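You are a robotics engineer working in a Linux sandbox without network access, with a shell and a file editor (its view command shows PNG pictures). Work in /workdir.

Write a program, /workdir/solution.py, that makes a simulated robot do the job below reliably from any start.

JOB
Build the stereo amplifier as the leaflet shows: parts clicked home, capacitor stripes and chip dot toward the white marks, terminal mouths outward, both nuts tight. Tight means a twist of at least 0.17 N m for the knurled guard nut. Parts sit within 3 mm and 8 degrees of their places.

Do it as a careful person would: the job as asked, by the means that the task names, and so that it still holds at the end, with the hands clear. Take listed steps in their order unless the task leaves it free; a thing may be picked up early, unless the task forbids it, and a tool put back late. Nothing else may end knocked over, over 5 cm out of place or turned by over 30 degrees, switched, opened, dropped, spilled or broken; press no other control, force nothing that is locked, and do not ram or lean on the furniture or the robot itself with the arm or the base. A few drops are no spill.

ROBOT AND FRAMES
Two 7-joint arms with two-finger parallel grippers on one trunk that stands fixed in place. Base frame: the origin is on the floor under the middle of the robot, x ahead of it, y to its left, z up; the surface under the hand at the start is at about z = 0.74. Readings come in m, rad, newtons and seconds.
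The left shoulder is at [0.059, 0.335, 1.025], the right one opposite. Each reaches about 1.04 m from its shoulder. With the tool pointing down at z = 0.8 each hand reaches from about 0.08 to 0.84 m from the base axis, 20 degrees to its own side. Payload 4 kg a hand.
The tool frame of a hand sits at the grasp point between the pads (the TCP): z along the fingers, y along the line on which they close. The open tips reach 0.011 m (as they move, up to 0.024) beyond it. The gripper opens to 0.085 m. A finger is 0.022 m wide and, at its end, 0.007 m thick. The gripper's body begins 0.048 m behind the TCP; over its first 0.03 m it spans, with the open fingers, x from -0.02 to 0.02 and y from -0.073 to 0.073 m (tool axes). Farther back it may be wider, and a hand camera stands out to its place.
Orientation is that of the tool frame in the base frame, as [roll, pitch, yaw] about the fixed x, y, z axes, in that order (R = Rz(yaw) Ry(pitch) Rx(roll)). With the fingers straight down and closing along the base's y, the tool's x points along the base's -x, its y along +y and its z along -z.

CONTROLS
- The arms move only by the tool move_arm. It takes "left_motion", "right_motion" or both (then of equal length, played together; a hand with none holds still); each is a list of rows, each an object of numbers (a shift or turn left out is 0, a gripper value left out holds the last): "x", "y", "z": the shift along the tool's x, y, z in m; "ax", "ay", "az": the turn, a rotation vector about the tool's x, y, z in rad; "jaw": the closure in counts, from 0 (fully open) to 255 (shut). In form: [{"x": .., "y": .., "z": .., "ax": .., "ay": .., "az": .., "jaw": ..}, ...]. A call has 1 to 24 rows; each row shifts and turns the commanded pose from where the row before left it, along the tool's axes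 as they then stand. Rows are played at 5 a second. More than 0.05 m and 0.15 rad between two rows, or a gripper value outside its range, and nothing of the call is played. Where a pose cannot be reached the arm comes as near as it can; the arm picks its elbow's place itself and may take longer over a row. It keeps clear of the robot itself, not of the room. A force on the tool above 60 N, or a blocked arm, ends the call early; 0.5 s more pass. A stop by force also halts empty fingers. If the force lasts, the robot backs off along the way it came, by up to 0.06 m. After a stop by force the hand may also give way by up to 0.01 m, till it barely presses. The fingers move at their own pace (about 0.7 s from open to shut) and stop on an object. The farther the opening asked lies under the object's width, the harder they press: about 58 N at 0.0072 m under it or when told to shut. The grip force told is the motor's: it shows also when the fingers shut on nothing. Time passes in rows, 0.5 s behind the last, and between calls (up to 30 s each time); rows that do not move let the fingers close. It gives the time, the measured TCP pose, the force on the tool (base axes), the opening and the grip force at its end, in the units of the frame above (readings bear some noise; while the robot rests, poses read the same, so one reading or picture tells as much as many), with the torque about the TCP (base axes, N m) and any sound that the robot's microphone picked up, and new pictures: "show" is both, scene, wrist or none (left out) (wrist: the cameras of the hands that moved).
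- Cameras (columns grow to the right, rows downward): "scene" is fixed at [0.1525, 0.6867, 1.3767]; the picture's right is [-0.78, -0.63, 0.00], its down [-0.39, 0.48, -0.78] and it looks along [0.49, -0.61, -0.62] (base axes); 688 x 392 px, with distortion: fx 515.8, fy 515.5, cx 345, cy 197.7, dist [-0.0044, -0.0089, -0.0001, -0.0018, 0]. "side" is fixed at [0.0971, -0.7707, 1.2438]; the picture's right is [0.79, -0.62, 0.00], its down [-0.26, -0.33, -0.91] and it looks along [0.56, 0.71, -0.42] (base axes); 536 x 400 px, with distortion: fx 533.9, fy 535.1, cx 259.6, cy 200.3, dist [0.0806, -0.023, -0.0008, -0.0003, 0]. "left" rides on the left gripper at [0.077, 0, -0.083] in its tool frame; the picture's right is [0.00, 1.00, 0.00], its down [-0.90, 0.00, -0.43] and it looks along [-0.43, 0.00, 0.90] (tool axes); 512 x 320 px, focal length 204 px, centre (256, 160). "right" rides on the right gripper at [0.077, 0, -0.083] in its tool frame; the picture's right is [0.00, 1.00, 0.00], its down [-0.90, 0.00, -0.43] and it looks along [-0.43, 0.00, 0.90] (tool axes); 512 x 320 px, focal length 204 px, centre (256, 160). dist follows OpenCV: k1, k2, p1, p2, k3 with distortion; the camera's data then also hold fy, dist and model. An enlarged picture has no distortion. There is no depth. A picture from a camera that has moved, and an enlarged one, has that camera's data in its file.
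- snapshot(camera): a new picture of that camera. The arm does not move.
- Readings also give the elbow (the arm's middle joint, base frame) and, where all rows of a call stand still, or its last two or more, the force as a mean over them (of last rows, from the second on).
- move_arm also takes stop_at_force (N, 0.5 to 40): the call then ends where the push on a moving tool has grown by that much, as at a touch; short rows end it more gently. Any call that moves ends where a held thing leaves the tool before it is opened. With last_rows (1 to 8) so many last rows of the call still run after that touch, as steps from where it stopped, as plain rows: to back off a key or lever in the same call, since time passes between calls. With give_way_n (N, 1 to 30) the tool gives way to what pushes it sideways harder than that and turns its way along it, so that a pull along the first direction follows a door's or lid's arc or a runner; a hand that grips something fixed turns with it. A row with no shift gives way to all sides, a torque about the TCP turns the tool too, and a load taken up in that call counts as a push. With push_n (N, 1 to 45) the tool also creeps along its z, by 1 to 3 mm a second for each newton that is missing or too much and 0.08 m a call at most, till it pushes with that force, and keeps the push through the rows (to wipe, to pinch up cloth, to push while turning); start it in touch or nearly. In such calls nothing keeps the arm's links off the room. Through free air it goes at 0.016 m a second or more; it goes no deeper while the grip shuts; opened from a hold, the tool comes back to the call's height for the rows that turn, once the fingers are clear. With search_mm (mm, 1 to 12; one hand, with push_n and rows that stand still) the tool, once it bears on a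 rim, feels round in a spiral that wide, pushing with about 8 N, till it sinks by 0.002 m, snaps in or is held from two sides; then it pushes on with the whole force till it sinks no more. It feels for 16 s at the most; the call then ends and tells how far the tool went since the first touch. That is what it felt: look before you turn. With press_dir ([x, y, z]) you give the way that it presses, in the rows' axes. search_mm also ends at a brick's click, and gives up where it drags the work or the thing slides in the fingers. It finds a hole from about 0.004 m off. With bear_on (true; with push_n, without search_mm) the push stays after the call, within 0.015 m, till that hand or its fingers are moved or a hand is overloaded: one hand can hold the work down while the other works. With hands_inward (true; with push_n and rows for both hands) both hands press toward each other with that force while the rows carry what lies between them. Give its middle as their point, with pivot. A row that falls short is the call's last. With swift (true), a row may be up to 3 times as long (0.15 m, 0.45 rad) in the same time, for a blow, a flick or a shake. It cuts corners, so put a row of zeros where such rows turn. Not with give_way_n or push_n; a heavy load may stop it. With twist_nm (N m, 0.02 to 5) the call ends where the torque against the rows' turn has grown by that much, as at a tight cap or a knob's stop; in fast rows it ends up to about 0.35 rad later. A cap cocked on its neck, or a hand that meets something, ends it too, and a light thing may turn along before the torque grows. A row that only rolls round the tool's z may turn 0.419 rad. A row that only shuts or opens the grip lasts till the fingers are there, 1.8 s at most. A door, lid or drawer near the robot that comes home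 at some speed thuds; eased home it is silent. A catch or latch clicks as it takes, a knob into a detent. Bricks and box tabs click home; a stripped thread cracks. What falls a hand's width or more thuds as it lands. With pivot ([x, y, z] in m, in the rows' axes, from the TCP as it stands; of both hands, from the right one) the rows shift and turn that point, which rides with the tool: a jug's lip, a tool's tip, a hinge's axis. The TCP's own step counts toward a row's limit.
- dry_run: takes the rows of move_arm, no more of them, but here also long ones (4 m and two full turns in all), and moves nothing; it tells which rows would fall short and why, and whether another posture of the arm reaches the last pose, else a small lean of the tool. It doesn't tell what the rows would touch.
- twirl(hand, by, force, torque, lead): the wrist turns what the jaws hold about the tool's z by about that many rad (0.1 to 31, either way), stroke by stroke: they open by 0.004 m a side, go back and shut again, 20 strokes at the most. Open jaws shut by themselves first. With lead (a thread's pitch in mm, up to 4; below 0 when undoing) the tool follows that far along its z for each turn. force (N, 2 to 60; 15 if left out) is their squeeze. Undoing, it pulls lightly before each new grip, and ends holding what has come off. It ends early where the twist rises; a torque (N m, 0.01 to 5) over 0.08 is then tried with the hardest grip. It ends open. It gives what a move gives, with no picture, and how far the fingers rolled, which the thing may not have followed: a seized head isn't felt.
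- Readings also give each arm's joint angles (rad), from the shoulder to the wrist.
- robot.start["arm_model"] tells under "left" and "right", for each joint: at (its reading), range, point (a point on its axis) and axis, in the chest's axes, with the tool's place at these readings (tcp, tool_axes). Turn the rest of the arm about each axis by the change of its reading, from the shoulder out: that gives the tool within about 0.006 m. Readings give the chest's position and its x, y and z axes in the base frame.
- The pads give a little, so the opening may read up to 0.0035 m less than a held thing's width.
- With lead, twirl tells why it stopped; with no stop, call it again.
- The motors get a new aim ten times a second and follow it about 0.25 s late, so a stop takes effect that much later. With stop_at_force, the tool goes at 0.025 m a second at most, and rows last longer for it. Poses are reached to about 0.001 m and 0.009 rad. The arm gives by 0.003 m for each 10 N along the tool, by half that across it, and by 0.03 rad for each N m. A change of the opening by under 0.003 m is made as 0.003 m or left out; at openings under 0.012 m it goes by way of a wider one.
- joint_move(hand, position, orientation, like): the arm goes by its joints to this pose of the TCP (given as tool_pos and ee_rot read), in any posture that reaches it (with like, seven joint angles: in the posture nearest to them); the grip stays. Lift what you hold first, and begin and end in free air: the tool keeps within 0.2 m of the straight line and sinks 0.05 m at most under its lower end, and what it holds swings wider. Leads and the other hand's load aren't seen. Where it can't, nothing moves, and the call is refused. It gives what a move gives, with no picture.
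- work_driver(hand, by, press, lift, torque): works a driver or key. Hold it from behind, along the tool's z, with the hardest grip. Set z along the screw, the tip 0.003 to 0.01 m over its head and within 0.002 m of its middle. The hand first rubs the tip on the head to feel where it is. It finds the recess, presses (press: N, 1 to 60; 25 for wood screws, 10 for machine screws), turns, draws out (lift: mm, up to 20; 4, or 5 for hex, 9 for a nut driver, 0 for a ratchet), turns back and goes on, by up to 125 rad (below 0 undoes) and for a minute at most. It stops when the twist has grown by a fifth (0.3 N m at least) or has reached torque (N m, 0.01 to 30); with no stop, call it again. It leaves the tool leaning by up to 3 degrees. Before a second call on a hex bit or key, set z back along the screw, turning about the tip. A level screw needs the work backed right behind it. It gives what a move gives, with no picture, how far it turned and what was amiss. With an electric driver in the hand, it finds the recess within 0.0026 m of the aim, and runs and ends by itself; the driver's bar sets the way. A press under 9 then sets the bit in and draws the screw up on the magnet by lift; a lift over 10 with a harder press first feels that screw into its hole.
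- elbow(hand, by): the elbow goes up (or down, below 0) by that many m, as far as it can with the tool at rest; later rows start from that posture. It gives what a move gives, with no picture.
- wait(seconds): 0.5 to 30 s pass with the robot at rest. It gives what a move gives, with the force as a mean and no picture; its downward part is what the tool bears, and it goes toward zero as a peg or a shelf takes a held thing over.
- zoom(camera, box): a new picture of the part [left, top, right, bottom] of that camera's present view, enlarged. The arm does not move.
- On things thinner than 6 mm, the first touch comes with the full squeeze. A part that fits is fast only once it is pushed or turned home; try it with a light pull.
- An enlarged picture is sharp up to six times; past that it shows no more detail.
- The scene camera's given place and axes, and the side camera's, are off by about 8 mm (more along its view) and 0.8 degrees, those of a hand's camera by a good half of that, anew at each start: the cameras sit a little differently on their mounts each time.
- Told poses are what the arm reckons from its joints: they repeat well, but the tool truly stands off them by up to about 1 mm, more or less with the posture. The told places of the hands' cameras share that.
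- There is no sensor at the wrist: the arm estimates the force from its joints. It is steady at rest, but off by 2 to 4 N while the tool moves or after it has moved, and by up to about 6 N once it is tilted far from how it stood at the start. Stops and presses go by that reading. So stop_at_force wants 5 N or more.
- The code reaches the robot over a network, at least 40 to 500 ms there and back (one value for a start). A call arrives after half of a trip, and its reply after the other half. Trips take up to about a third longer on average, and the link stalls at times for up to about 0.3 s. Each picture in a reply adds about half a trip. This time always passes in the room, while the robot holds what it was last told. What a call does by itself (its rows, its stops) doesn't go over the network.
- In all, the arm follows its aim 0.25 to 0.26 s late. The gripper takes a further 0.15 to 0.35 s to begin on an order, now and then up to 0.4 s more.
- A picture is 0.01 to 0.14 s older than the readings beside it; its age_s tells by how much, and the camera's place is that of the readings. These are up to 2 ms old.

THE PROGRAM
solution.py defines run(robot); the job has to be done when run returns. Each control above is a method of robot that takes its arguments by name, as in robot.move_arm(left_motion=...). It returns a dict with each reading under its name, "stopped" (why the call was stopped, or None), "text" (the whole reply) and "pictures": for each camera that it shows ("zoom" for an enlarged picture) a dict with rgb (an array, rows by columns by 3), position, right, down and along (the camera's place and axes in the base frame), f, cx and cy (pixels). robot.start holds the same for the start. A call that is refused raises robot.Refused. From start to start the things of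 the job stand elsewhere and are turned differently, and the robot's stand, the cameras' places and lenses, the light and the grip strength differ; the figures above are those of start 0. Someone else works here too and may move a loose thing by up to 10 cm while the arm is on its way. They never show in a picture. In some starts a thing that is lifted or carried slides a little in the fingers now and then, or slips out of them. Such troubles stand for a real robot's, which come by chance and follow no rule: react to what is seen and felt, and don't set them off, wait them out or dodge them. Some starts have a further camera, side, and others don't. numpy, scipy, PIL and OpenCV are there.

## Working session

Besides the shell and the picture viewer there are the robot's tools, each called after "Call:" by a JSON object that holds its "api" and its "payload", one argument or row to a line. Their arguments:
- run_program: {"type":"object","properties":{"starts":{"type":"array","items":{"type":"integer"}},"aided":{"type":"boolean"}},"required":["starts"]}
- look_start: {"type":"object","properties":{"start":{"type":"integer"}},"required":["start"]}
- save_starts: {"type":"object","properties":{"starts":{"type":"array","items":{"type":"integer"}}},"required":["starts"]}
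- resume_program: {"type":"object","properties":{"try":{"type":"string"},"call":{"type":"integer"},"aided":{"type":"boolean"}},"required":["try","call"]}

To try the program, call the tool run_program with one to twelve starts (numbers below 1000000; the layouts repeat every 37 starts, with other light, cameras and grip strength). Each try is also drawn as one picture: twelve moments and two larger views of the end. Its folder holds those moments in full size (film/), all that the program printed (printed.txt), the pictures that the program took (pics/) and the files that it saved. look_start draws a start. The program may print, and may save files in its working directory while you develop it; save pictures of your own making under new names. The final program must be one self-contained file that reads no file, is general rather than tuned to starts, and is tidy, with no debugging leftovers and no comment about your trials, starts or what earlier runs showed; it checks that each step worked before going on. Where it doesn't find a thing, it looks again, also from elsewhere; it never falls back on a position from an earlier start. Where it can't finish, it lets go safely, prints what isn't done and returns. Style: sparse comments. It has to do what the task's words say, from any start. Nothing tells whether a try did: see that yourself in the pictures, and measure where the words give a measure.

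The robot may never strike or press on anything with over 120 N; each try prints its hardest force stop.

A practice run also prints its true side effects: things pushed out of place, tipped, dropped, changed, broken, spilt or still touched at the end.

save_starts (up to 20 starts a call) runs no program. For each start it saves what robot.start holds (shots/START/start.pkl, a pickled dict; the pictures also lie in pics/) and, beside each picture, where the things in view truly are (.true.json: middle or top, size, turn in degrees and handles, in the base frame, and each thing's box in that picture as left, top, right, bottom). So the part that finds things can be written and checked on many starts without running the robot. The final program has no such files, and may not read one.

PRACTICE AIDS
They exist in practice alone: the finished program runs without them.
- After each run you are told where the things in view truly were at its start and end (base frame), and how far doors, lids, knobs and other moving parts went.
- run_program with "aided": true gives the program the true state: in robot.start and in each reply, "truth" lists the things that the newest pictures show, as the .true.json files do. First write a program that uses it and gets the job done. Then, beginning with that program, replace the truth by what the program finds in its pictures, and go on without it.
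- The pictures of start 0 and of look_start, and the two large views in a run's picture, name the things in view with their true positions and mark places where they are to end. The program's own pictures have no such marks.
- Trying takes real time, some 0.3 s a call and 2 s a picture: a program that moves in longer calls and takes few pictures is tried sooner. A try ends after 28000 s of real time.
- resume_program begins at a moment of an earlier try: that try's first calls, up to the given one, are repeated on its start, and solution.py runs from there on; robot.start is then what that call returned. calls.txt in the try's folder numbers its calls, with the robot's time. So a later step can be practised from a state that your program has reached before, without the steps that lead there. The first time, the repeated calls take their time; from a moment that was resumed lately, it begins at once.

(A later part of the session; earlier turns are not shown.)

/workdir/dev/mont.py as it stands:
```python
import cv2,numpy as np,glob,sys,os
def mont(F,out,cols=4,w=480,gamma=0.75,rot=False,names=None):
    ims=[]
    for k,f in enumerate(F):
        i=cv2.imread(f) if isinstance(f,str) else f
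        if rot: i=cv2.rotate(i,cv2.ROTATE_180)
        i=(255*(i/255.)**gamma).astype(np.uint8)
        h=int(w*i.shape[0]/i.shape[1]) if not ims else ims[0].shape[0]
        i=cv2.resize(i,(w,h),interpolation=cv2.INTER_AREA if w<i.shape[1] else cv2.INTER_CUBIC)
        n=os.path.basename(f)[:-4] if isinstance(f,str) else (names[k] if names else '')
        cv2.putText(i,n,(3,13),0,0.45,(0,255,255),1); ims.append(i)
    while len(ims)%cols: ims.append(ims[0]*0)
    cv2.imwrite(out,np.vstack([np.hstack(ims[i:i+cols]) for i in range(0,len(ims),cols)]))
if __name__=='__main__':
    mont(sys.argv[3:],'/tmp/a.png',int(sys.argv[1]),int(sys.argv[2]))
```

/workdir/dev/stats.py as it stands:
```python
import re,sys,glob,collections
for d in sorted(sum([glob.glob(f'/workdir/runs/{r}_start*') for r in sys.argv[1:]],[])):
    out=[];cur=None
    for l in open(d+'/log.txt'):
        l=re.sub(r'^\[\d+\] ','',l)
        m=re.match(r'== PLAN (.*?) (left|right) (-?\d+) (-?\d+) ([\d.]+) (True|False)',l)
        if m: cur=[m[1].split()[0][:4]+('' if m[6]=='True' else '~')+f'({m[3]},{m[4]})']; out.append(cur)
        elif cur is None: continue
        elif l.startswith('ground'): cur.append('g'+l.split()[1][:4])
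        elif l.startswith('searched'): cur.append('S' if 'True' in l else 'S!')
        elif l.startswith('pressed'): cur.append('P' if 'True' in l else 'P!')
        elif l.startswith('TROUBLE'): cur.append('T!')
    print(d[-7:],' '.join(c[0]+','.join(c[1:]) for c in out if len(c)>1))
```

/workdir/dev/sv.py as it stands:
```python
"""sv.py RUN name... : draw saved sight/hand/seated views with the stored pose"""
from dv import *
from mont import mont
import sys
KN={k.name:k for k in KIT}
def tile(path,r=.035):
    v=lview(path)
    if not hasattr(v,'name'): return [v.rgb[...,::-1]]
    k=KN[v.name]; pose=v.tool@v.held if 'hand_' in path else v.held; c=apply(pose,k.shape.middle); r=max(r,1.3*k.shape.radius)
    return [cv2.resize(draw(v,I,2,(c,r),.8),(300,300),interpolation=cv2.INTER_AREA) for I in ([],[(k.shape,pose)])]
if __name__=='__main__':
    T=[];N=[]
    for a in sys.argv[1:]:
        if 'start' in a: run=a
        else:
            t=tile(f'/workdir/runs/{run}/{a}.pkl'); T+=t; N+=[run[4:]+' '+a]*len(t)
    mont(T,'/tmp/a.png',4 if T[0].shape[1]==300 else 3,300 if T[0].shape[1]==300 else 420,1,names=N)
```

Call:
{"api": "run_program", "payload": {
  "starts": [15,16,17,19,21,22,23,25,26,27,30,31]
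}}

```text
start 15: the program ran to its end; ended at 1887 s after 1130 calls; force stops 0; side effects: none; picture: runs/019_start15/film.png
truly, at the start (base frame, m): amplifier chassis middle [0.571, -0.05, 0.787], turned -90.0 degrees; spacer sleeve middle [0.613, -0.282, 0.769], turned -157.0 degrees; spacer sleeve middle [0.594, -0.483, 0.761], turned -115.0 degrees; heat sink middle [0.686, 0.183, 0.759], turned -20.0 degrees; guard plate middle [0.706, -0.05, 0.762], turned -90.0 degrees; amplifier chip middle [0.701, 0.087, 0.754], turned 94.0 degrees; relay middle [0.466, 0.165, 0.752], turned 34.0 degrees; blade fuse middle [0.64, 0.317, 0.751], turned -132.0 degrees; smoothing capacitor middle [0.68, 0.374, 0.751], turned 5.0 degrees; output choke middle [0.626, 0.266, 0.755], turned 89.0 degrees; terminal block middle [0.778, -0.343, 0.747], turned -85.0 degrees; small tone knob middle [0.575, -0.331, 0.756], turned 171.0 degrees; knurled guard nut middle [0.454, -0.334, 0.746], turned 1.0 degrees; smoothing capacitor middle [0.5, 0.402, 0.751], turned -139.0 degrees; output choke middle [0.597, 0.365, 0.747], turned -64.0 degrees; terminal block middle [0.656, -0.48, 0.747], turned -96.0 degrees
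truly, at the end (base frame, m): amplifier chassis middle [0.57, -0.049, 0.787], turned -90.0 degrees; spacer sleeve middle [0.618, 0.002, 0.789], turned -66.0 degrees; spacer sleeve middle [0.618, -0.192, 0.789], turned -25.0 degrees; heat sink middle [0.618, -0.096, 0.795], turned -90.0 degrees; guard plate middle [0.618, -0.094, 0.812], turned -90.0 degrees; amplifier chip middle [0.618, -0.095, 0.778], turned -90.0 degrees; relay middle [0.57, -0.094, 0.778], turned -90.0 degrees; blade fuse middle [0.57, -0.01, 0.778], turned 90.0 degrees; smoothing capacitor middle [0.618, -0.034, 0.787], turned -91.0 degrees; output choke middle [0.57, -0.052, 0.777], turned 0.0 degrees; terminal block middle [0.57, -0.184, 0.779], turned -90.0 degrees; small tone knob middle [0.52, -0.07, 0.783], turned -78.0 degrees; knurled guard nut middle [0.618, -0.192, 0.821], turned 53.0 degrees; smoothing capacitor middle [0.618, -0.156, 0.787], turned -90.0 degrees; output choke middle [0.57, -0.136, 0.777], turned 0.0 degrees; terminal block middle [0.52, -0.184, 0.779], turned -89.0 degrees
doubts []

start 16: the program ran to its end; ended at 2184 s after 1335 calls; force stops 0; side effects: none; picture: runs/019_start16/film.png
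truly, at the start (base frame, m): amplifier chassis middle [0.571, 0.05, 0.787], turned -90.0 degrees; spacer sleeve middle [0.878, -0.316, 0.761], turned 89.0 degrees; spacer sleeve middle [0.613, -0.253, 0.769], turned 63.0 degrees; heat sink middle [0.677, 0.267, 0.759], turned -61.0 degrees; guard plate middle [0.706, 0.05, 0.762], turned -90.0 degrees; amplifier chip middle [0.46, -0.012, 0.746], turned -67.0 degrees; relay middle [0.431, 0.396, 0.748], turned 27.0 degrees; blade fuse middle [0.315, 0.215, 0.743], turned -66.0 degrees; smoothing capacitor middle [0.583, 0.327, 0.759], turned -26.0 degrees; output choke middle [0.435, 0.462, 0.747], turned 84.0 degrees; terminal block middle [0.728, -0.271, 0.755], turned 22.0 degrees; small tone knob middle [0.543, -0.412, 0.748], turned -53.0 degrees; knurled guard nut middle [0.407, -0.137, 0.746], turned -149.0 degrees; smoothing capacitor middle [0.457, 0.288, 0.753], turned -168.0 degrees; output choke middle [0.62, 0.245, 0.755], turned -79.0 degrees; terminal block middle [0.506, -0.149, 0.755], turned -61.0 degrees
truly, at the end (base frame, m): amplifier chassis middle [0.571, 0.051, 0.787], turned -90.0 degrees; spacer sleeve middle [0.62, -0.092, 0.789], turned -140.0 degrees; spacer sleeve middle [0.62, 0.102, 0.789], turned -41.0 degrees; heat sink middle [0.619, 0.004, 0.794], turned -90.0 degrees; guard plate middle [0.619, 0.005, 0.812], turned -90.0 degrees; amplifier chip middle [0.619, 0.005, 0.777], turned -90.0 degrees; relay middle [0.571, 0.006, 0.778], turned -90.0 degrees; blade fuse middle [0.571, 0.089, 0.778], turned 91.0 degrees; smoothing capacitor middle [0.62, -0.056, 0.787], turned -90.0 degrees; output choke middle [0.572, -0.036, 0.777], turned -90.0 degrees; terminal block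 middle [0.522, -0.085, 0.779], turned -90.0 degrees; small tone knob middle [0.521, 0.029, 0.783], turned 0.0 degrees; knurled guard nut middle [0.62, -0.092, 0.821], turned -35.0 degrees; smoothing capacitor middle [0.619, 0.066, 0.787], turned 0.0 degrees; output choke middle [0.571, 0.048, 0.777], turned 90.0 degrees; terminal block middle [0.572, -0.084, 0.779], turned -90.0 degrees
doubts []

start 17: the program ran to its end; ended at 1739 s after 1050 calls; force stops 0; side effects: none; picture: runs/019_start17/film.png
truly, at the start (base frame, m): amplifier chassis middle [0.571, 0.0, 0.787], turned -90.0 degrees; spacer sleeve middle [0.581, -0.336, 0.769], turned 174.0 degrees; spacer sleeve middle [0.554, -0.294, 0.769], turned -176.0 degrees; heat sink middle [0.459, 0.245, 0.756], turned -66.0 degrees; guard plate middle [0.706, 0.0, 0.762], turned -90.0 degrees; amplifier chip middle [0.52, 0.352, 0.754], turned -151.0 degrees; relay middle [0.735, 0.321, 0.756], turned -103.0 degrees; blade fuse middle [0.454, 0.402, 0.743], turned -163.0 degrees; smoothing capacitor middle [0.739, 0.187, 0.759], turned -118.0 degrees; output choke middle [0.537, 0.184, 0.755], turned 174.0 degrees; terminal block middle [0.499, -0.22, 0.755], turned -174.0 degrees; small tone knob middle [0.405, -0.15, 0.748], turned 112.0 degrees; knurled guard nut middle [0.772, -0.257, 0.746], turned 169.0 degrees; smoothing capacitor middle [0.514, 0.227, 0.759], turned 82.0 degrees; output choke middle [0.739, 0.411, 0.747], turned 79.0 degrees; terminal block middle [0.692, -0.15, 0.755], turned -122.0 degrees
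truly, at the end (base frame, m): amplifier chassis middle [0.571, 0.0, 0.787], turned -90.0 degrees; spacer sleeve middle [0.618, -0.144, 0.789], turned -40.0 degrees; spacer sleeve middle [0.619, 0.05, 0.789], turned 142.0 degrees; heat sink middle [0.619, -0.047, 0.794], turned -90.0 degrees; guard plate middle [0.619, -0.047, 0.812], turned -90.0 degrees; amplifier chip middle [0.618, -0.047, 0.777], turned -90.0 degrees; relay middle [0.57, -0.045, 0.778], turned 89.0 degrees; blade fuse middle [0.571, 0.039, 0.778], turned 90.0 degrees; smoothing capacitor middle [0.618, -0.108, 0.787], turned -92.0 degrees; output choke middle [0.571, -0.003, 0.777], turned 90.0 degrees; terminal block middle [0.52, -0.135, 0.779], turned -90.0 degrees; small tone knob middle [0.521, 0.029, 0.783], turned -38.0 degrees; knurled guard nut middle [0.618, -0.144, 0.821], turned -120.0 degrees; smoothing capacitor middle [0.618, 0.014, 0.787], turned -90.0 degrees; output choke middle [0.57, -0.087, 0.777], turned 0.0 degrees; terminal block middle [0.57, -0.135, 0.779], turned -90.0 degrees
doubts []

start 19: the program ran to its end; ended at 1885 s after 1056 calls; force stops 0; side effects: none; picture: runs/019_start19/film.png
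truly, at the start (base frame, m): amplifier chassis middle [0.571, -0.05, 0.787], turned -90.0 degrees; spacer sleeve middle [0.41, -0.22, 0.761], turned -176.0 degrees; spacer sleeve middle [0.688, -0.438, 0.761], turned -108.0 degrees; heat sink middle [0.48, 0.334, 0.756], turned -31.0 degrees; guard plate middle [0.706, -0.05, 0.762], turned -90.0 degrees; amplifier chip middle [0.718, 0.168, 0.754], turned -82.0 degrees; relay middle [0.621, 0.207, 0.756], turned -144.0 degrees; blade fuse middle [0.47, 0.149, 0.748], turned -26.0 degrees; smoothing capacitor middle [0.717, 0.36, 0.751], turned -67.0 degrees; output choke middle [0.772, 0.286, 0.747], turned -126.0 degrees; terminal block middle [0.445, -0.169, 0.747], turned -179.0 degrees; small tone knob middle [0.781, -0.287, 0.748], turned 89.0 degrees; knurled guard nut middle [0.562, -0.286, 0.754], turned -75.0 degrees; smoothing capacitor middle [0.623, 0.335, 0.755], turned 117.0 degrees; output choke middle [0.535, 0.131, 0.755], turned -99.0 degrees; terminal block middle [0.61, -0.239, 0.755], turned -26.0 degrees
truly, at the end (base frame, m): amplifier chassis middle [0.57, -0.05, 0.787], turned -90.0 degrees; spacer sleeve middle [0.619, 0.001, 0.789], turned -39.0 degrees; spacer sleeve middle [0.618, -0.193, 0.789], turned 22.0 degrees; heat sink middle [0.618, -0.096, 0.794], turned -90.0 degrees; guard plate middle [0.618, -0.097, 0.812], turned -90.0 degrees; amplifier chip middle [0.618, -0.096, 0.777], turned -90.0 degrees; relay middle [0.57, -0.095, 0.778], turned 89.0 degrees; blade fuse middle [0.571, -0.011, 0.778], turned 90.0 degrees; smoothing capacitor middle [0.619, -0.035, 0.787], turned -90.0 degrees; output choke middle [0.57, -0.137, 0.777], turned -90.0 degrees; terminal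 block middle [0.52, -0.185, 0.779], turned -90.0 degrees; small tone knob middle [0.521, -0.021, 0.783], turned 134.0 degrees; knurled guard nut middle [0.618, -0.193, 0.821], turned 82.0 degrees; smoothing capacitor middle [0.618, -0.157, 0.787], turned -90.0 degrees; output choke middle [0.57, -0.053, 0.777], turned -91.0 degrees; terminal block middle [0.57, -0.185, 0.779], turned -91.0 degrees
doubts []

start 21: the program ran to its end; ended at 1904 s after 1173 calls; force stops 0; side effects: none; picture: runs/019_start21/film.png
truly, at the start (base frame, m): amplifier chassis middle [0.571, 0.1, 0.787], turned -90.0 degrees; spacer sleeve middle [0.448, -0.315, 0.761], turned -174.0 degrees; spacer sleeve middle [0.655, -0.161, 0.769], turned -108.0 degrees; heat sink middle [0.458, 0.488, 0.751], turned -126.0 degrees; guard plate middle [0.706, 0.1, 0.762], turned -90.0 degrees; amplifier chip middle [0.604, 0.387, 0.754], turned -57.0 degrees; relay middle [0.603, 0.483, 0.751], turned 112.0 degrees; blade fuse middle [0.453, 0.15, 0.743], turned -169.0 degrees; smoothing capacitor middle [0.718, 0.291, 0.759], turned -14.0 degrees; output choke middle [0.632, 0.323, 0.755], turned 76.0 degrees; terminal block middle [0.628, -0.292, 0.749], turned -112.0 degrees; small tone knob middle [0.596, -0.093, 0.756], turned -89.0 degrees; knurled guard nut middle [0.374, -0.066, 0.746], turned 20.0 degrees; smoothing capacitor middle [0.67, 0.522, 0.751], turned -153.0 degrees; output choke middle [0.67, 0.318, 0.755], turned -148.0 degrees; terminal block middle [0.716, -0.036, 0.755], turned -53.0 degrees
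truly, at the end (base frame, m): amplifier chassis middle [0.571, 0.1, 0.787], turned -90.0 degrees; spacer sleeve middle [0.62, -0.043, 0.789], turned -1.0 degrees; spacer sleeve middle [0.619, 0.151, 0.789], turned 16.0 degrees; heat sink middle [0.62, 0.055, 0.794], turned -90.0 degrees; guard plate middle [0.619, 0.055, 0.812], turned 90.0 degrees; amplifier chip middle [0.619, 0.054, 0.776], turned -90.0 degrees; relay middle [0.571, 0.055, 0.778], turned 90.0 degrees; blade fuse middle [0.571, 0.139, 0.778], turned 90.0 degrees; smoothing capacitor middle [0.619, 0.115, 0.787], turned -90.0 degrees; output choke middle [0.571, 0.097, 0.777], turned 0.0 degrees; terminal block middle [0.521, -0.035, 0.779], turned -90.0 degrees; small tone knob middle [0.521, 0.129, 0.783], turned 71.0 degrees; knurled guard nut middle [0.619, -0.043, 0.821], turned -30.0 degrees; smoothing capacitor middle [0.619, -0.007, 0.787], turned -89.0 degrees; output choke middle [0.571, 0.013, 0.777], turned 180.0 degrees; terminal block middle [0.571, -0.035, 0.779], turned -90.0 degrees
doubts []

start 22: the program ran to its end; ended at 1796 s after 1095 calls; force stops 0; side effects: none; picture: runs/019_start22/film.png
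truly, at the start (base frame, m): amplifier chassis middle [0.621, 0.15, 0.787], turned -90.0 degrees; spacer sleeve middle [0.579, -0.189, 0.769], turned -113.0 degrees; spacer sleeve middle [0.553, -0.035, 0.769], turned 31.0 degrees; heat sink middle [0.52, 0.392, 0.758], turned 129.0 degrees; guard plate middle [0.756, 0.15, 0.762], turned -90.0 degrees; amplifier chip middle [0.401, 0.272, 0.746], turned -41.0 degrees; relay middle [0.671, 0.333, 0.756], turned 3.0 degrees; blade fuse middle [0.577, 0.433, 0.751], turned -64.0 degrees; smoothing capacitor middle [0.589, 0.503, 0.759], turned -66.0 degrees; output choke middle [0.654, 0.385, 0.755], turned 169.0 degrees; terminal block middle [0.579, -0.097, 0.755], turned 149.0 degrees; small tone knob middle [0.928, -0.094, 0.748], turned 28.0 degrees; knurled guard nut middle [0.529, -0.13, 0.754], turned -86.0 degrees; smoothing capacitor middle [0.618, 0.336, 0.759], turned -69.0 degrees; output choke middle [0.791, 0.374, 0.755], turned 118.0 degrees; terminal block middle [0.66, -0.251, 0.747], turned -151.0 degrees
truly, at the end (base frame, m): amplifier chassis middle [0.621, 0.151, 0.787], turned -90.0 degrees; spacer sleeve middle [0.669, 0.008, 0.789], turned -159.0 degrees; spacer sleeve middle [0.669, 0.202, 0.789], turned 63.0 degrees; heat sink middle [0.669, 0.105, 0.794], turned -90.0 degrees; guard plate middle [0.67, 0.105, 0.812], turned -90.0 degrees; amplifier chip middle [0.669, 0.105, 0.777], turned -90.0 degrees; relay middle [0.621, 0.106, 0.778], turned -90.0 degrees; blade fuse middle [0.621, 0.189, 0.778], turned 90.0 degrees; smoothing capacitor middle [0.669, 0.044, 0.787], turned -90.0 degrees; output choke middle [0.621, 0.148, 0.777], turned 90.0 degrees; terminal block middle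 [0.621, 0.016, 0.779], turned -90.0 degrees; small tone knob middle [0.571, 0.13, 0.783], turned 48.0 degrees; knurled guard nut middle [0.669, 0.008, 0.821], turned 1.0 degrees; smoothing capacitor middle [0.669, 0.166, 0.787], turned -90.0 degrees; output choke middle [0.621, 0.064, 0.777], turned 0.0 degrees; terminal block middle [0.571, 0.016, 0.779], turned -90.0 degrees
doubts []

start 23: the program ran to its end; ended at 1863 s after 1089 calls; force stops 0; side effects: none; picture: runs/019_start23/film.png
truly, at the start (base frame, m): amplifier chassis middle [0.571, -0.05, 0.787], turned -90.0 degrees; spacer sleeve middle [0.742, -0.192, 0.769], turned 178.0 degrees; spacer sleeve middle [0.582, -0.46, 0.761], turned -115.0 degrees; heat sink middle [0.469, 0.316, 0.758], turned 116.0 degrees; guard plate middle [0.706, -0.05, 0.762], turned -90.0 degrees; amplifier chip middle [0.446, 0.126, 0.746], turned 125.0 degrees; relay middle [0.599, 0.402, 0.748], turned -2.0 degrees; blade fuse middle [0.659, 0.155, 0.751], turned -42.0 degrees; smoothing capacitor middle [0.814, 0.212, 0.751], turned -146.0 degrees; output choke middle [0.736, 0.137, 0.755], turned 140.0 degrees; terminal block middle [0.477, -0.26, 0.755], turned 174.0 degrees; small tone knob middle [0.665, -0.359, 0.756], turned -143.0 degrees; knurled guard nut middle [0.72, -0.342, 0.754], turned 3.0 degrees; smoothing capacitor middle [0.555, 0.2, 0.759], turned 42.0 degrees; output choke middle [0.561, 0.25, 0.755], turned 149.0 degrees; terminal block middle [0.552, -0.397, 0.755], turned 11.0 degrees
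truly, at the end (base frame, m): amplifier chassis middle [0.572, -0.05, 0.787], turned -90.0 degrees; spacer sleeve middle [0.62, 0.0, 0.789], turned 151.0 degrees; spacer sleeve middle [0.62, -0.193, 0.789], turned 4.0 degrees; heat sink middle [0.62, -0.096, 0.794], turned 90.0 degrees; guard plate middle [0.619, -0.097, 0.812], turned -90.0 degrees; amplifier chip middle [0.62, -0.096, 0.777], turned -90.0 degrees; relay middle [0.572, -0.095, 0.778], turned -90.0 degrees; blade fuse middle [0.572, -0.011, 0.778], turned 90.0 degrees; smoothing capacitor middle [0.62, -0.157, 0.787], turned -90.0 degrees; output choke middle [0.572, -0.053, 0.777], turned 90.0 degrees; terminal block middle [0.572, -0.185, 0.779], turned -90.0 degrees; small tone knob middle [0.522, -0.071, 0.783], turned -145.0 degrees; knurled guard nut middle [0.62, -0.193, 0.821], turned -15.0 degrees; smoothing capacitor middle [0.62, -0.035, 0.787], turned -89.0 degrees; output choke middle [0.572, -0.137, 0.777], turned -180.0 degrees; terminal block middle [0.522, -0.185, 0.779], turned -90.0 degrees
doubts []

start 25: the program ran to its end; ended at 2091 s after 1092 calls; force stops 0; side effects: none; picture: runs/019_start25/film.png
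truly, at the start (base frame, m): amplifier chassis middle [0.571, 0.1, 0.787], turned -90.0 degrees; spacer sleeve middle [0.419, -0.058, 0.761], turned 156.0 degrees; spacer sleeve middle [0.629, -0.309, 0.761], turned 115.0 degrees; heat sink middle [0.421, 0.341, 0.751], turned 159.0 degrees; guard plate middle [0.706, 0.1, 0.762], turned -90.0 degrees; amplifier chip middle [0.45, 0.272, 0.746], turned -4.0 degrees; relay middle [0.698, 0.351, 0.756], turned -149.0 degrees; blade fuse middle [0.516, 0.318, 0.751], turned 74.0 degrees; smoothing capacitor middle [0.641, 0.502, 0.751], turned 89.0 degrees; output choke middle [0.705, 0.242, 0.755], turned -76.0 degrees; terminal block middle [0.542, -0.221, 0.755], turned -3.0 degrees; small tone knob middle [0.653, -0.195, 0.756], turned -111.0 degrees; knurled guard nut middle [0.528, -0.3, 0.746], turned 134.0 degrees; smoothing capacitor middle [0.723, 0.482, 0.756], turned 62.0 degrees; output choke middle [0.562, 0.448, 0.755], turned -66.0 degrees; terminal block middle [0.709, -0.056, 0.755], turned -123.0 degrees
truly, at the end (base frame, m): amplifier chassis middle [0.571, 0.1, 0.787], turned -90.0 degrees; spacer sleeve middle [0.62, 0.151, 0.789], turned 69.0 degrees; spacer sleeve middle [0.62, -0.043, 0.789], turned -122.0 degrees; heat sink middle [0.619, 0.055, 0.794], turned -90.0 degrees; guard plate middle [0.619, 0.054, 0.812], turned -90.0 degrees; amplifier chip middle [0.619, 0.054, 0.777], turned -90.0 degrees; relay middle [0.571, 0.055, 0.778], turned -90.0 degrees; blade fuse middle [0.571, 0.139, 0.778], turned 90.0 degrees; smoothing capacitor middle [0.62, -0.007, 0.787], turned -90.0 degrees; output choke middle [0.571, 0.097, 0.777], turned -180.0 degrees; terminal block middle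 [0.522, -0.035, 0.779], turned -89.0 degrees; small tone knob middle [0.521, 0.129, 0.783], turned -159.0 degrees; knurled guard nut middle [0.62, -0.043, 0.821], turned -162.0 degrees; smoothing capacitor middle [0.619, 0.115, 0.787], turned -90.0 degrees; output choke middle [0.571, 0.013, 0.777], turned 90.0 degrees; terminal block middle [0.572, -0.035, 0.779], turned -90.0 degrees
doubts []

start 26: the program ran to its end; ended at 2044 s after 1163 calls; force stops 0; side effects: none; picture: runs/019_start26/film.png
truly, at the start (base frame, m): amplifier chassis middle [0.621, 0.0, 0.787], turned -90.0 degrees; spacer sleeve middle [0.763, -0.335, 0.769], turned -146.0 degrees; spacer sleeve middle [0.841, -0.336, 0.761], turned -16.0 degrees; heat sink middle [0.506, 0.193, 0.756], turned -6.0 degrees; guard plate middle [0.756, 0.0, 0.762], turned -90.0 degrees; amplifier chip middle [0.48, 0.375, 0.746], turned -153.0 degrees; relay middle [0.695, 0.313, 0.756], turned 33.0 degrees; blade fuse middle [0.497, 0.253, 0.743], turned 104.0 degrees; smoothing capacitor middle [0.648, 0.378, 0.757], turned 116.0 degrees; output choke middle [0.604, 0.254, 0.755], turned 8.0 degrees; terminal block middle [0.636, -0.387, 0.749], turned -62.0 degrees; small tone knob middle [0.611, -0.253, 0.756], turned -5.0 degrees; knurled guard nut middle [0.554, -0.19, 0.754], turned -88.0 degrees; smoothing capacitor middle [0.507, 0.096, 0.753], turned -177.0 degrees; output choke middle [0.705, 0.405, 0.747], turned -38.0 degrees; terminal block middle [0.703, -0.449, 0.747], turned 36.0 degrees
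truly, at the end (base frame, m): amplifier chassis middle [0.621, 0.0, 0.787], turned -90.0 degrees; spacer sleeve middle [0.67, 0.051, 0.789], turned -113.0 degrees; spacer sleeve middle [0.669, -0.144, 0.789], turned 69.0 degrees; heat sink middle [0.669, -0.047, 0.794], turned -90.0 degrees; guard plate middle [0.669, -0.047, 0.812], turned -90.0 degrees; amplifier chip middle [0.669, -0.046, 0.777], turned -90.0 degrees; relay middle [0.621, -0.045, 0.778], turned -90.0 degrees; blade fuse middle [0.621, 0.038, 0.778], turned 91.0 degrees; smoothing capacitor middle [0.669, -0.107, 0.787], turned -90.0 degrees; output choke middle [0.621, -0.003, 0.777], turned 0.0 degrees; terminal block middle [0.621, -0.135, 0.779], turned -90.0 degrees; small tone knob middle [0.571, 0.029, 0.783], turned -32.0 degrees; knurled guard nut middle [0.669, 0.051, 0.821], turned -170.0 degrees; smoothing capacitor middle [0.669, 0.015, 0.787], turned -90.0 degrees; output choke middle [0.621, -0.087, 0.777], turned 0.0 degrees; terminal block middle [0.571, -0.135, 0.779], turned -90.0 degrees
doubts []

start 27: the program ran to its end; ended at 2213 s after 1288 calls; force stops 0; side effects: none; picture: runs/019_start27/film.png
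truly, at the start (base frame, m): amplifier chassis middle [0.571, 0.05, 0.787], turned -90.0 degrees; spacer sleeve middle [0.545, -0.183, 0.769], turned -38.0 degrees; spacer sleeve middle [0.768, -0.2, 0.746], turned 94.0 degrees; heat sink middle [0.523, 0.331, 0.759], turned 125.0 degrees; guard plate middle [0.706, 0.05, 0.762], turned -90.0 degrees; amplifier chip middle [0.569, 0.249, 0.754], turned -125.0 degrees; relay middle [0.437, 0.106, 0.748], turned 162.0 degrees; blade fuse middle [0.606, 0.28, 0.751], turned 18.0 degrees; smoothing capacitor middle [0.636, 0.394, 0.759], turned -121.0 degrees; output choke middle [0.561, 0.494, 0.747], turned 105.0 degrees; terminal block middle [0.761, -0.314, 0.749], turned -26.0 degrees; small tone knob middle [0.757, -0.218, 0.752], turned 125.0 degrees; knurled guard nut middle [0.62, -0.186, 0.754], turned 69.0 degrees; smoothing capacitor middle [0.739, 0.27, 0.759], turned 65.0 degrees; output choke middle [0.611, 0.334, 0.755], turned 3.0 degrees; terminal block middle [0.502, -0.199, 0.755], turned -77.0 degrees
truly, at the end (base frame, m): amplifier chassis middle [0.571, 0.049, 0.787], turned -90.0 degrees; spacer sleeve middle [0.62, 0.1, 0.789], turned -53.0 degrees; spacer sleeve middle [0.619, -0.094, 0.789], turned 67.0 degrees; heat sink middle [0.619, 0.004, 0.794], turned -90.0 degrees; guard plate middle [0.619, 0.003, 0.812], turned -90.0 degrees; amplifier chip middle [0.619, 0.003, 0.777], turned -90.0 degrees; relay middle [0.571, 0.004, 0.778], turned -90.0 degrees; blade fuse middle [0.571, 0.089, 0.778], turned 90.0 degrees; smoothing capacitor middle [0.619, -0.058, 0.787], turned -91.0 degrees; output choke middle [0.571, -0.038, 0.777], turned 0.0 degrees; terminal block middle [0.521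, -0.085, 0.779], turned -90.0 degrees; small tone knob middle [0.521, 0.079, 0.783], turned 29.0 degrees; knurled guard nut middle [0.619, -0.094, 0.821], turned 169.0 degrees; smoothing capacitor middle [0.619, 0.064, 0.787], turned -90.0 degrees; output choke middle [0.571, 0.046, 0.777], turned -90.0 degrees; terminal block middle [0.571, -0.086, 0.779], turned -90.0 degrees
doubts []

start 30: the program ran to its end; ended at 2194 s after 1218 calls; force stops 0; side effects: none; picture: runs/019_start30/film.png
truly, at the start (base frame, m): amplifier chassis middle [0.571, 0.1, 0.787], turned -90.0 degrees; spacer sleeve middle [0.611, -0.203, 0.769], turned 59.0 degrees; spacer sleeve middle [0.439, 0.038, 0.761], turned -27.0 degrees; heat sink middle [0.515, 0.528, 0.751], turned -173.0 degrees; guard plate middle [0.706, 0.1, 0.762], turned -90.0 degrees; amplifier chip middle [0.608, 0.313, 0.754], turned -75.0 degrees; relay middle [0.713, 0.269, 0.756], turned 140.0 degrees; blade fuse middle [0.723, 0.404, 0.751], turned 24.0 degrees; smoothing capacitor middle [0.456, 0.235, 0.753], turned -168.0 degrees; output choke middle [0.618, 0.39, 0.755], turned -6.0 degrees; terminal block middle [0.565, -0.319, 0.747], turned -98.0 degrees; small tone knob middle [0.763, -0.303, 0.748], turned -74.0 degrees; knurled guard nut middle [0.572, -0.369, 0.746], turned 147.0 degrees; smoothing capacitor middle [0.453, 0.321, 0.751], turned 171.0 degrees; output choke middle [0.814, 0.384, 0.747], turned -67.0 degrees; terminal block middle [0.48, -0.181, 0.755], turned -168.0 degrees
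truly, at the end (base frame, m): amplifier chassis middle [0.571, 0.1, 0.787], turned -90.0 degrees; spacer sleeve middle [0.619, -0.043, 0.789], turned -157.0 degrees; spacer sleeve middle [0.619, 0.151, 0.789], turned 86.0 degrees; heat sink middle [0.619, 0.055, 0.794], turned -90.0 degrees; guard plate middle [0.618, 0.055, 0.812], turned -90.0 degrees; amplifier chip middle [0.619, 0.054, 0.777], turned -90.0 degrees; relay middle [0.571, 0.055, 0.778], turned -90.0 degrees; blade fuse middle [0.571, 0.139, 0.778], turned 90.0 degrees; smoothing capacitor middle [0.619, 0.115, 0.787], turned -90.0 degrees; output choke middle [0.571, 0.097, 0.777], turned -90.0 degrees; terminal block middle [0.521, -0.035, 0.779], turned -90.0 degrees; small tone knob middle [0.521, 0.079, 0.783], turned 33.0 degrees; knurled guard nut middle [0.618, -0.043, 0.821], turned -168.0 degrees; smoothing capacitor middle [0.619, -0.007, 0.787], turned -90.0 degrees; output choke middle [0.571, 0.013, 0.777], turned 180.0 degrees; terminal block middle [0.571, -0.035, 0.779], turned -90.0 degrees
doubts []

start 31: the program ran to its end; ended at 2116 s after 1072 calls; force stops 0; side effects: none; picture: runs/019_start31/film.png
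truly, at the start (base frame, m): amplifier chassis middle [0.571, 0.05, 0.787], turned -90.0 degrees; spacer sleeve middle [0.726, -0.235, 0.769], turned 37.0 degrees; spacer sleeve middle [0.504, -0.352, 0.761], turned 82.0 degrees; heat sink middle [0.591, 0.303, 0.759], turned 169.0 degrees; guard plate middle [0.706, 0.05, 0.762], turned -90.0 degrees; amplifier chip middle [0.704, 0.221, 0.754], turned 126.0 degrees; relay middle [0.692, 0.43, 0.751], turned -103.0 degrees; blade fuse middle [0.792, 0.305, 0.743], turned 17.0 degrees; smoothing capacitor middle [0.514, 0.487, 0.751], turned -94.0 degrees; output choke middle [0.652, 0.276, 0.755], turned 5.0 degrees; terminal block middle [0.737, -0.112, 0.755], turned -114.0 degrees; small tone knob middle [0.722, -0.314, 0.756], turned 29.0 degrees; knurled guard nut middle [0.707, -0.404, 0.746], turned 49.0 degrees; smoothing capacitor middle [0.776, 0.405, 0.751], turned -159.0 degrees; output choke middle [0.707, 0.337, 0.755], turned 26.0 degrees; terminal block middle [0.444, 0.107, 0.747], turned 135.0 degrees
truly, at the end (base frame, m): amplifier chassis middle [0.571, 0.05, 0.787], turned -90.0 degrees; spacer sleeve middle [0.619, 0.102, 0.789], turned 128.0 degrees; spacer sleeve middle [0.619, -0.093, 0.789], turned 69.0 degrees; heat sink middle [0.619, 0.004, 0.794], turned -90.0 degrees; guard plate middle [0.619, 0.005, 0.812], turned -90.0 degrees; amplifier chip middle [0.619, 0.004, 0.777], turned -90.0 degrees; relay middle [0.571, 0.005, 0.778], turned -90.0 degrees; blade fuse middle [0.571, 0.089, 0.778], turned 90.0 degrees; smoothing capacitor middle [0.619, -0.057, 0.787], turned -90.0 degrees; output choke middle [0.571, 0.047, 0.777], turned 90.0 degrees; terminal block middle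 [0.571, -0.085, 0.779], turned -90.0 degrees; small tone knob middle [0.521, 0.029, 0.783], turned 174.0 degrees; knurled guard nut middle [0.619, -0.093, 0.821], turned -123.0 degrees; smoothing capacitor middle [0.619, 0.065, 0.787], turned -90.0 degrees; output choke middle [0.571, -0.037, 0.777], turned 180.0 degrees; terminal block middle [0.521, -0.085, 0.779], turned -90.0 degrees
doubts []
```

```bash
cd /workdir; cd dev; python3 stats.py 019 | cut -c1-420; cd ..; awk '/CKPT p7 /,/CKPT p8 /' runs/019_start16/log.txt | cut -c1-190
```

```text
start15 rela(-28,0)g0.03,P fuse(40,-50)g0.41,P term~(10,10)g1.02 term(50,-40)g1.02 term(50,-40)g1.24 chok(0,0)T! chok(10,10)P capa~(0,0)T! capa~(-30,60)g0.91,T! capa(-40,50)g0.73 capa(60,-30)g1.29,T! capa(-40,50)g0.66 nut(0,0)S nut(0,0)S volu(0,0)g0.48,P tone(0,0)g0.69 tone(0,0)g0.85
start16 rela(0,0)P fuse~(0,0)g1.37 fuse(60,-30)g0.22,P chip(0,0)g0.92,P term(-40,50)g0.82,T! term(50,-40)g1.45,S!,T! term(50,-40)g1.62 term~(0,0)g1.20 term(60,-30)g1.20 chok(0,0)T! capa~(-29,40)g-0.0 capa(-40,50)g0.91 capa~(-30,60)g0.57 capa(0,0)T! slee(10,10)S nut(4,0)g0.70 volu(0,0)g0.28,S tone~(-30,60)g1.12 tone(0,0)g0.52 tone(0,0)g0.47,T! tone(0,0)g0.91,S
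start17 rela(0,0)P fuse~(0,0)g-0.1 fuse(60,-30)g-0.0,P term(-40,50)g0.20 capa~(-40,50)g0.46 capa(0,0)S capa(40,-50)g0.74 heat(12,0)S,P! nut~(10,10)g0.13 nut(0,0)S volu(0,0)g0.31 tone(0,0)g0.17 tone~(-30,60)g0.16 tone(0,0)g0.19
start19 rela(0,0)P fuse~(29,0)g-0.7,T! fuse(58,-40)g-0.1,T! fuse(-40,50)g0.13,P term~(0,0)g-0.3 capa~(36,-40)T! capa(60,-30)g0.86 capa(60,-30)g0.94 nut(0,0)S volu(0,0)g0.09 tone(-10,-10)g0.34 tone(0,0)g-0.0
start21 rela(19,-10)P fuse~(0,0)g1.64,T! fuse~(0,0)g0.80 fuse(60,-30)g0.22,P term~(-10,-10)g0.62 term(50,-40)g0.15 term~(50,-40)g-0.4 term(60,-30)g0.01 capa(60,-30)g0.45,S! capa~(-40,50)g0.98 capa(0,0)S heat(0,0)S,P! slee(0,0)S volu(0,0)g0.31 tone(0,0)g0.64,S tone~(-40,50)T! tone~(46,-40)g0.35 tone(0,0)g0.31
start22 rela(-10,-10)g-1.7,P fuse~(0,0)g0.80 fuse(60,-30)g0.48,P chip(-10,-10)P term(-40,50)P term~(0,0)g1.33 term(50,-40)g0.86,P capa(-40,50)g1.03 capa~(-30,60)g1.02 nut~(10,10)g1.02 volu(0,0)g0.76 tone(10,10)g0.80,S tone~(50,50)g1.11 tone(0,0)g1.75
start23 rela(-10,-10)P fuse~(0,0)T! fuse~(0,0)g0.75 fuse(60,-30)g0.72,P chip(0,0)T! term~(0,0)g0.43 term(60,-30)g1.22 chok(10,10)P chok(10,10)P capa~(-40,50)g1.30 capa(60,-30)g1.43 volu(0,0)g0.87,P tone(0,0)g0.96 tone(0,0)g0.94
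start25 rela(0,0)P fuse~(0,0)g0.73 fuse(60,-30)g0.55,P term~(-10,-10)g0.90 term(50,-40)g0.64 term(60,-30)g0.93 capa(62,-20)g-1.0,P capa(60,-30)T! capa(40,-50)g1.07 guar(0,0)S,P! nut~(60,-30)g0.98 nut~(-30,60)g1.37 volu(10,10)g0.67,S tone(0,0)g0.94 tone(0,0)g1.16
start26 rela(0,0)P fuse(-40,50)g0.77,S,P chip(-10,-10)T! chip~(50,-40)g0.90 term~(-30,60)g1.13 term(50,-40)g0.93 term~(0,0)g1.11 term(50,-40)g1.10 capa(-40,50)g1.10 capa~(18,-10)g-0.0 capa(50,-40)g1.26,S!,S,T! capa(-9,0)S,P slee(10,10)S guar(30,30)g1.00 volu(0,0)g1.04 tone(0,0)g1.06 tone(10,10)g1.46,P
start27 rela(0,0)P fuse~(0,0)g0.46 fuse(60,-30)g0.34,P term(-40,50)g0.44 term(-10,-10)g0.42,T! term(60,-30)P chok(10,10)T! capa(60,-30)g0.63,T! capa(-40,50)g0.92 capa(40,-50)g-1.8 slee~(-20,-20)g0.12,T! slee(56,-20)g0.43,T! slee~(20,20)g0.50 slee(60,-30)g0.84 guar(10,10)S volu(-20,-20)g0.18 tone(0,0)g0.23 tone(0,0)g0.06
start30 rela(0,0)T! rela(0,0)P fuse~(0,0)g1.28 fuse(60,-30)g2.06,P term~(-40,50)g1.81 capa~(-21,0)g0.27 capa(60,-30)g-0.2 capa(-40,50)g1.43 heat(0,0)T! slee(0,0)S guar(0,0)S nut~(0,0)T! nut~(60,-30)g2.72 nut~(-30,60)g1.22 nut(4,0)g-0.7 volu(0,0)g1.62,P tone(0,0)g0.09,S tone(10,10)g-0.1,S
start31 fuse~(-20,-20)g0.24 fuse(60,-30)g0.60,P term(-30,60)g0.57 term(60,-30)g0.59 capa(60,-30)g1.10,T! capa(60,-30)g1.17,T! capa~(-40,50)g0.03 capa(60,-30)g1.11 volu(-21,10)g0.50 tone(0,0)g0.60 tone(0,0)g0.49,S,P
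[1201] CKPT p7 time 1017.80 cpu 43.11 MB 236
[1205] == PLAN capacitor left -29 40 2.82 False [-113.8  284.1  -15. ] [-207.8   94.8  -16.6]
[1214] sight sight_013 0.86 46.87 [-0.8 -0.6  0.3] [-0.5 -0.2 -0. ]
[1219]    feel 2.54 [-2.5  2.   4.4] True
[1221]    feel 2.44 [-3.7  2.3  7.6] False
[1221] down 1.41 [-0.2  0.5 -1.5] [-3.7  2.3  7.6]
[1223] ground -0.06 [-3.7  2.2  7.8]
[1228] grip 33.90 33.80 [-2.3  1.9  2.7] [ 0.1 -0.2  0.1] 46.00
[1232] hand hand_025 0.71 0.71 0 [-0.4 -0.   0.8] 0.65 33.90
[1242] hand hand_026 0.71 0.71 0 [ 0.1  0.1 -0.2] -0.00 33.90
[1248]    feel 3.31 [-2.8  2.1  1.8] True
[1249]    feel 3.31 [-3.   2.   1.1] True
[1249] put [ 0.9  0.2 -0.7] [-3.   2.   1.1]
[1251] == PLAN capacitor left -40 50 4.77 True [-199.    80.1  -17.4] [48. 61.  2.]
[1257] sight sight_014 0.78 59.17 [-0.8  1.2  0.2] [ 0.2 -0.3  0.1]
[1263]    feel 3.51 [-1.5  1.1  1.6] True
[1263]    feel 3.41 [-2.   1.9  7. ] False
[1263] down 1.18 [ 0.3 -0.1 -0.3] [-2.   1.9  7. ]
[1264] ground 0.91 [-2.   1.7  7.3]
[1269] grip 22.10 22.00 [-3.7  2.   0.5] [ 0.  -0.2 -0.3] 41.10
[1273] hand hand_027 0.78 0.78 0 [-0.2  0.1  0.9] -0.21 22.10
[1282] hand hand_028 0.53 0.53 0 [0.  0.1 0.1] -0.49 22.10
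[1282] board 0.80 509 [0.6 0.1 0.4] [-0.2  0.  -0.2] 0.00
[1293]    feel 8.44 [-2.4  0.4  0.9] True
[1296]    feel 6.04 [-1.5 -1.7  1.2] True
[1298]    feel 6.04 [-1.  -0.9  0.4] True
[1298] touch [-0.2 -0.2  2. ] rim 3.80 [-1.  -0.9  0.4]
[1302] HEARD left heard: snap
[1302]   push 14 {} [48.6 76.3 37.2] F [-1.6 -0.3 12.2] heard: snap
[1305]   push 2 {} [48.7 76.2 37.3] F [-1.3 -0.8  5. ] 
[1305] pushed True [-0.2 -0.7  0.7]
[1308] CKPT p8 time 1109.00 cpu 50.72 MB 236
```

```bash
cd /workdir; grep -n "exam" runs/019_start16/log.txt | grep capacitor | cut -c1-140; cd dev; python3 sv.py 019_start16 sight_013 hand_025 hand_026 sight_014 hand_027 hand_028; cp /tmp/a.png /tmp/b.png
```

```text
36:[175] exam [ 10.6 323.5 -16. ] close_005 capacitor 0.82 96.17 34.59
37:[181] exam [ 12.  322.7  -7.9] close_006 capacitor 0.82 93.64 39.12
38:[187] exam [-114.7  285.4  -16. ] close_007 capacitor 0.83 128.37 40.96
39:[193] exam [-114.9  284.1  -15.9] close_008 capacitor 0.72 60.73 49.65
363:[1386] exam [-105.9   32.6  -16. ] close_041 capacitor 0.64 24.07 16.61
364:[1393] exam [-105.9   32.6  -16. ] close_042 capacitor 0.87 78.90 12.90
365:[1402] exam [-106.5   31.9  -12. ] close_043 capacitor 0.86 81.77 27.41
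```

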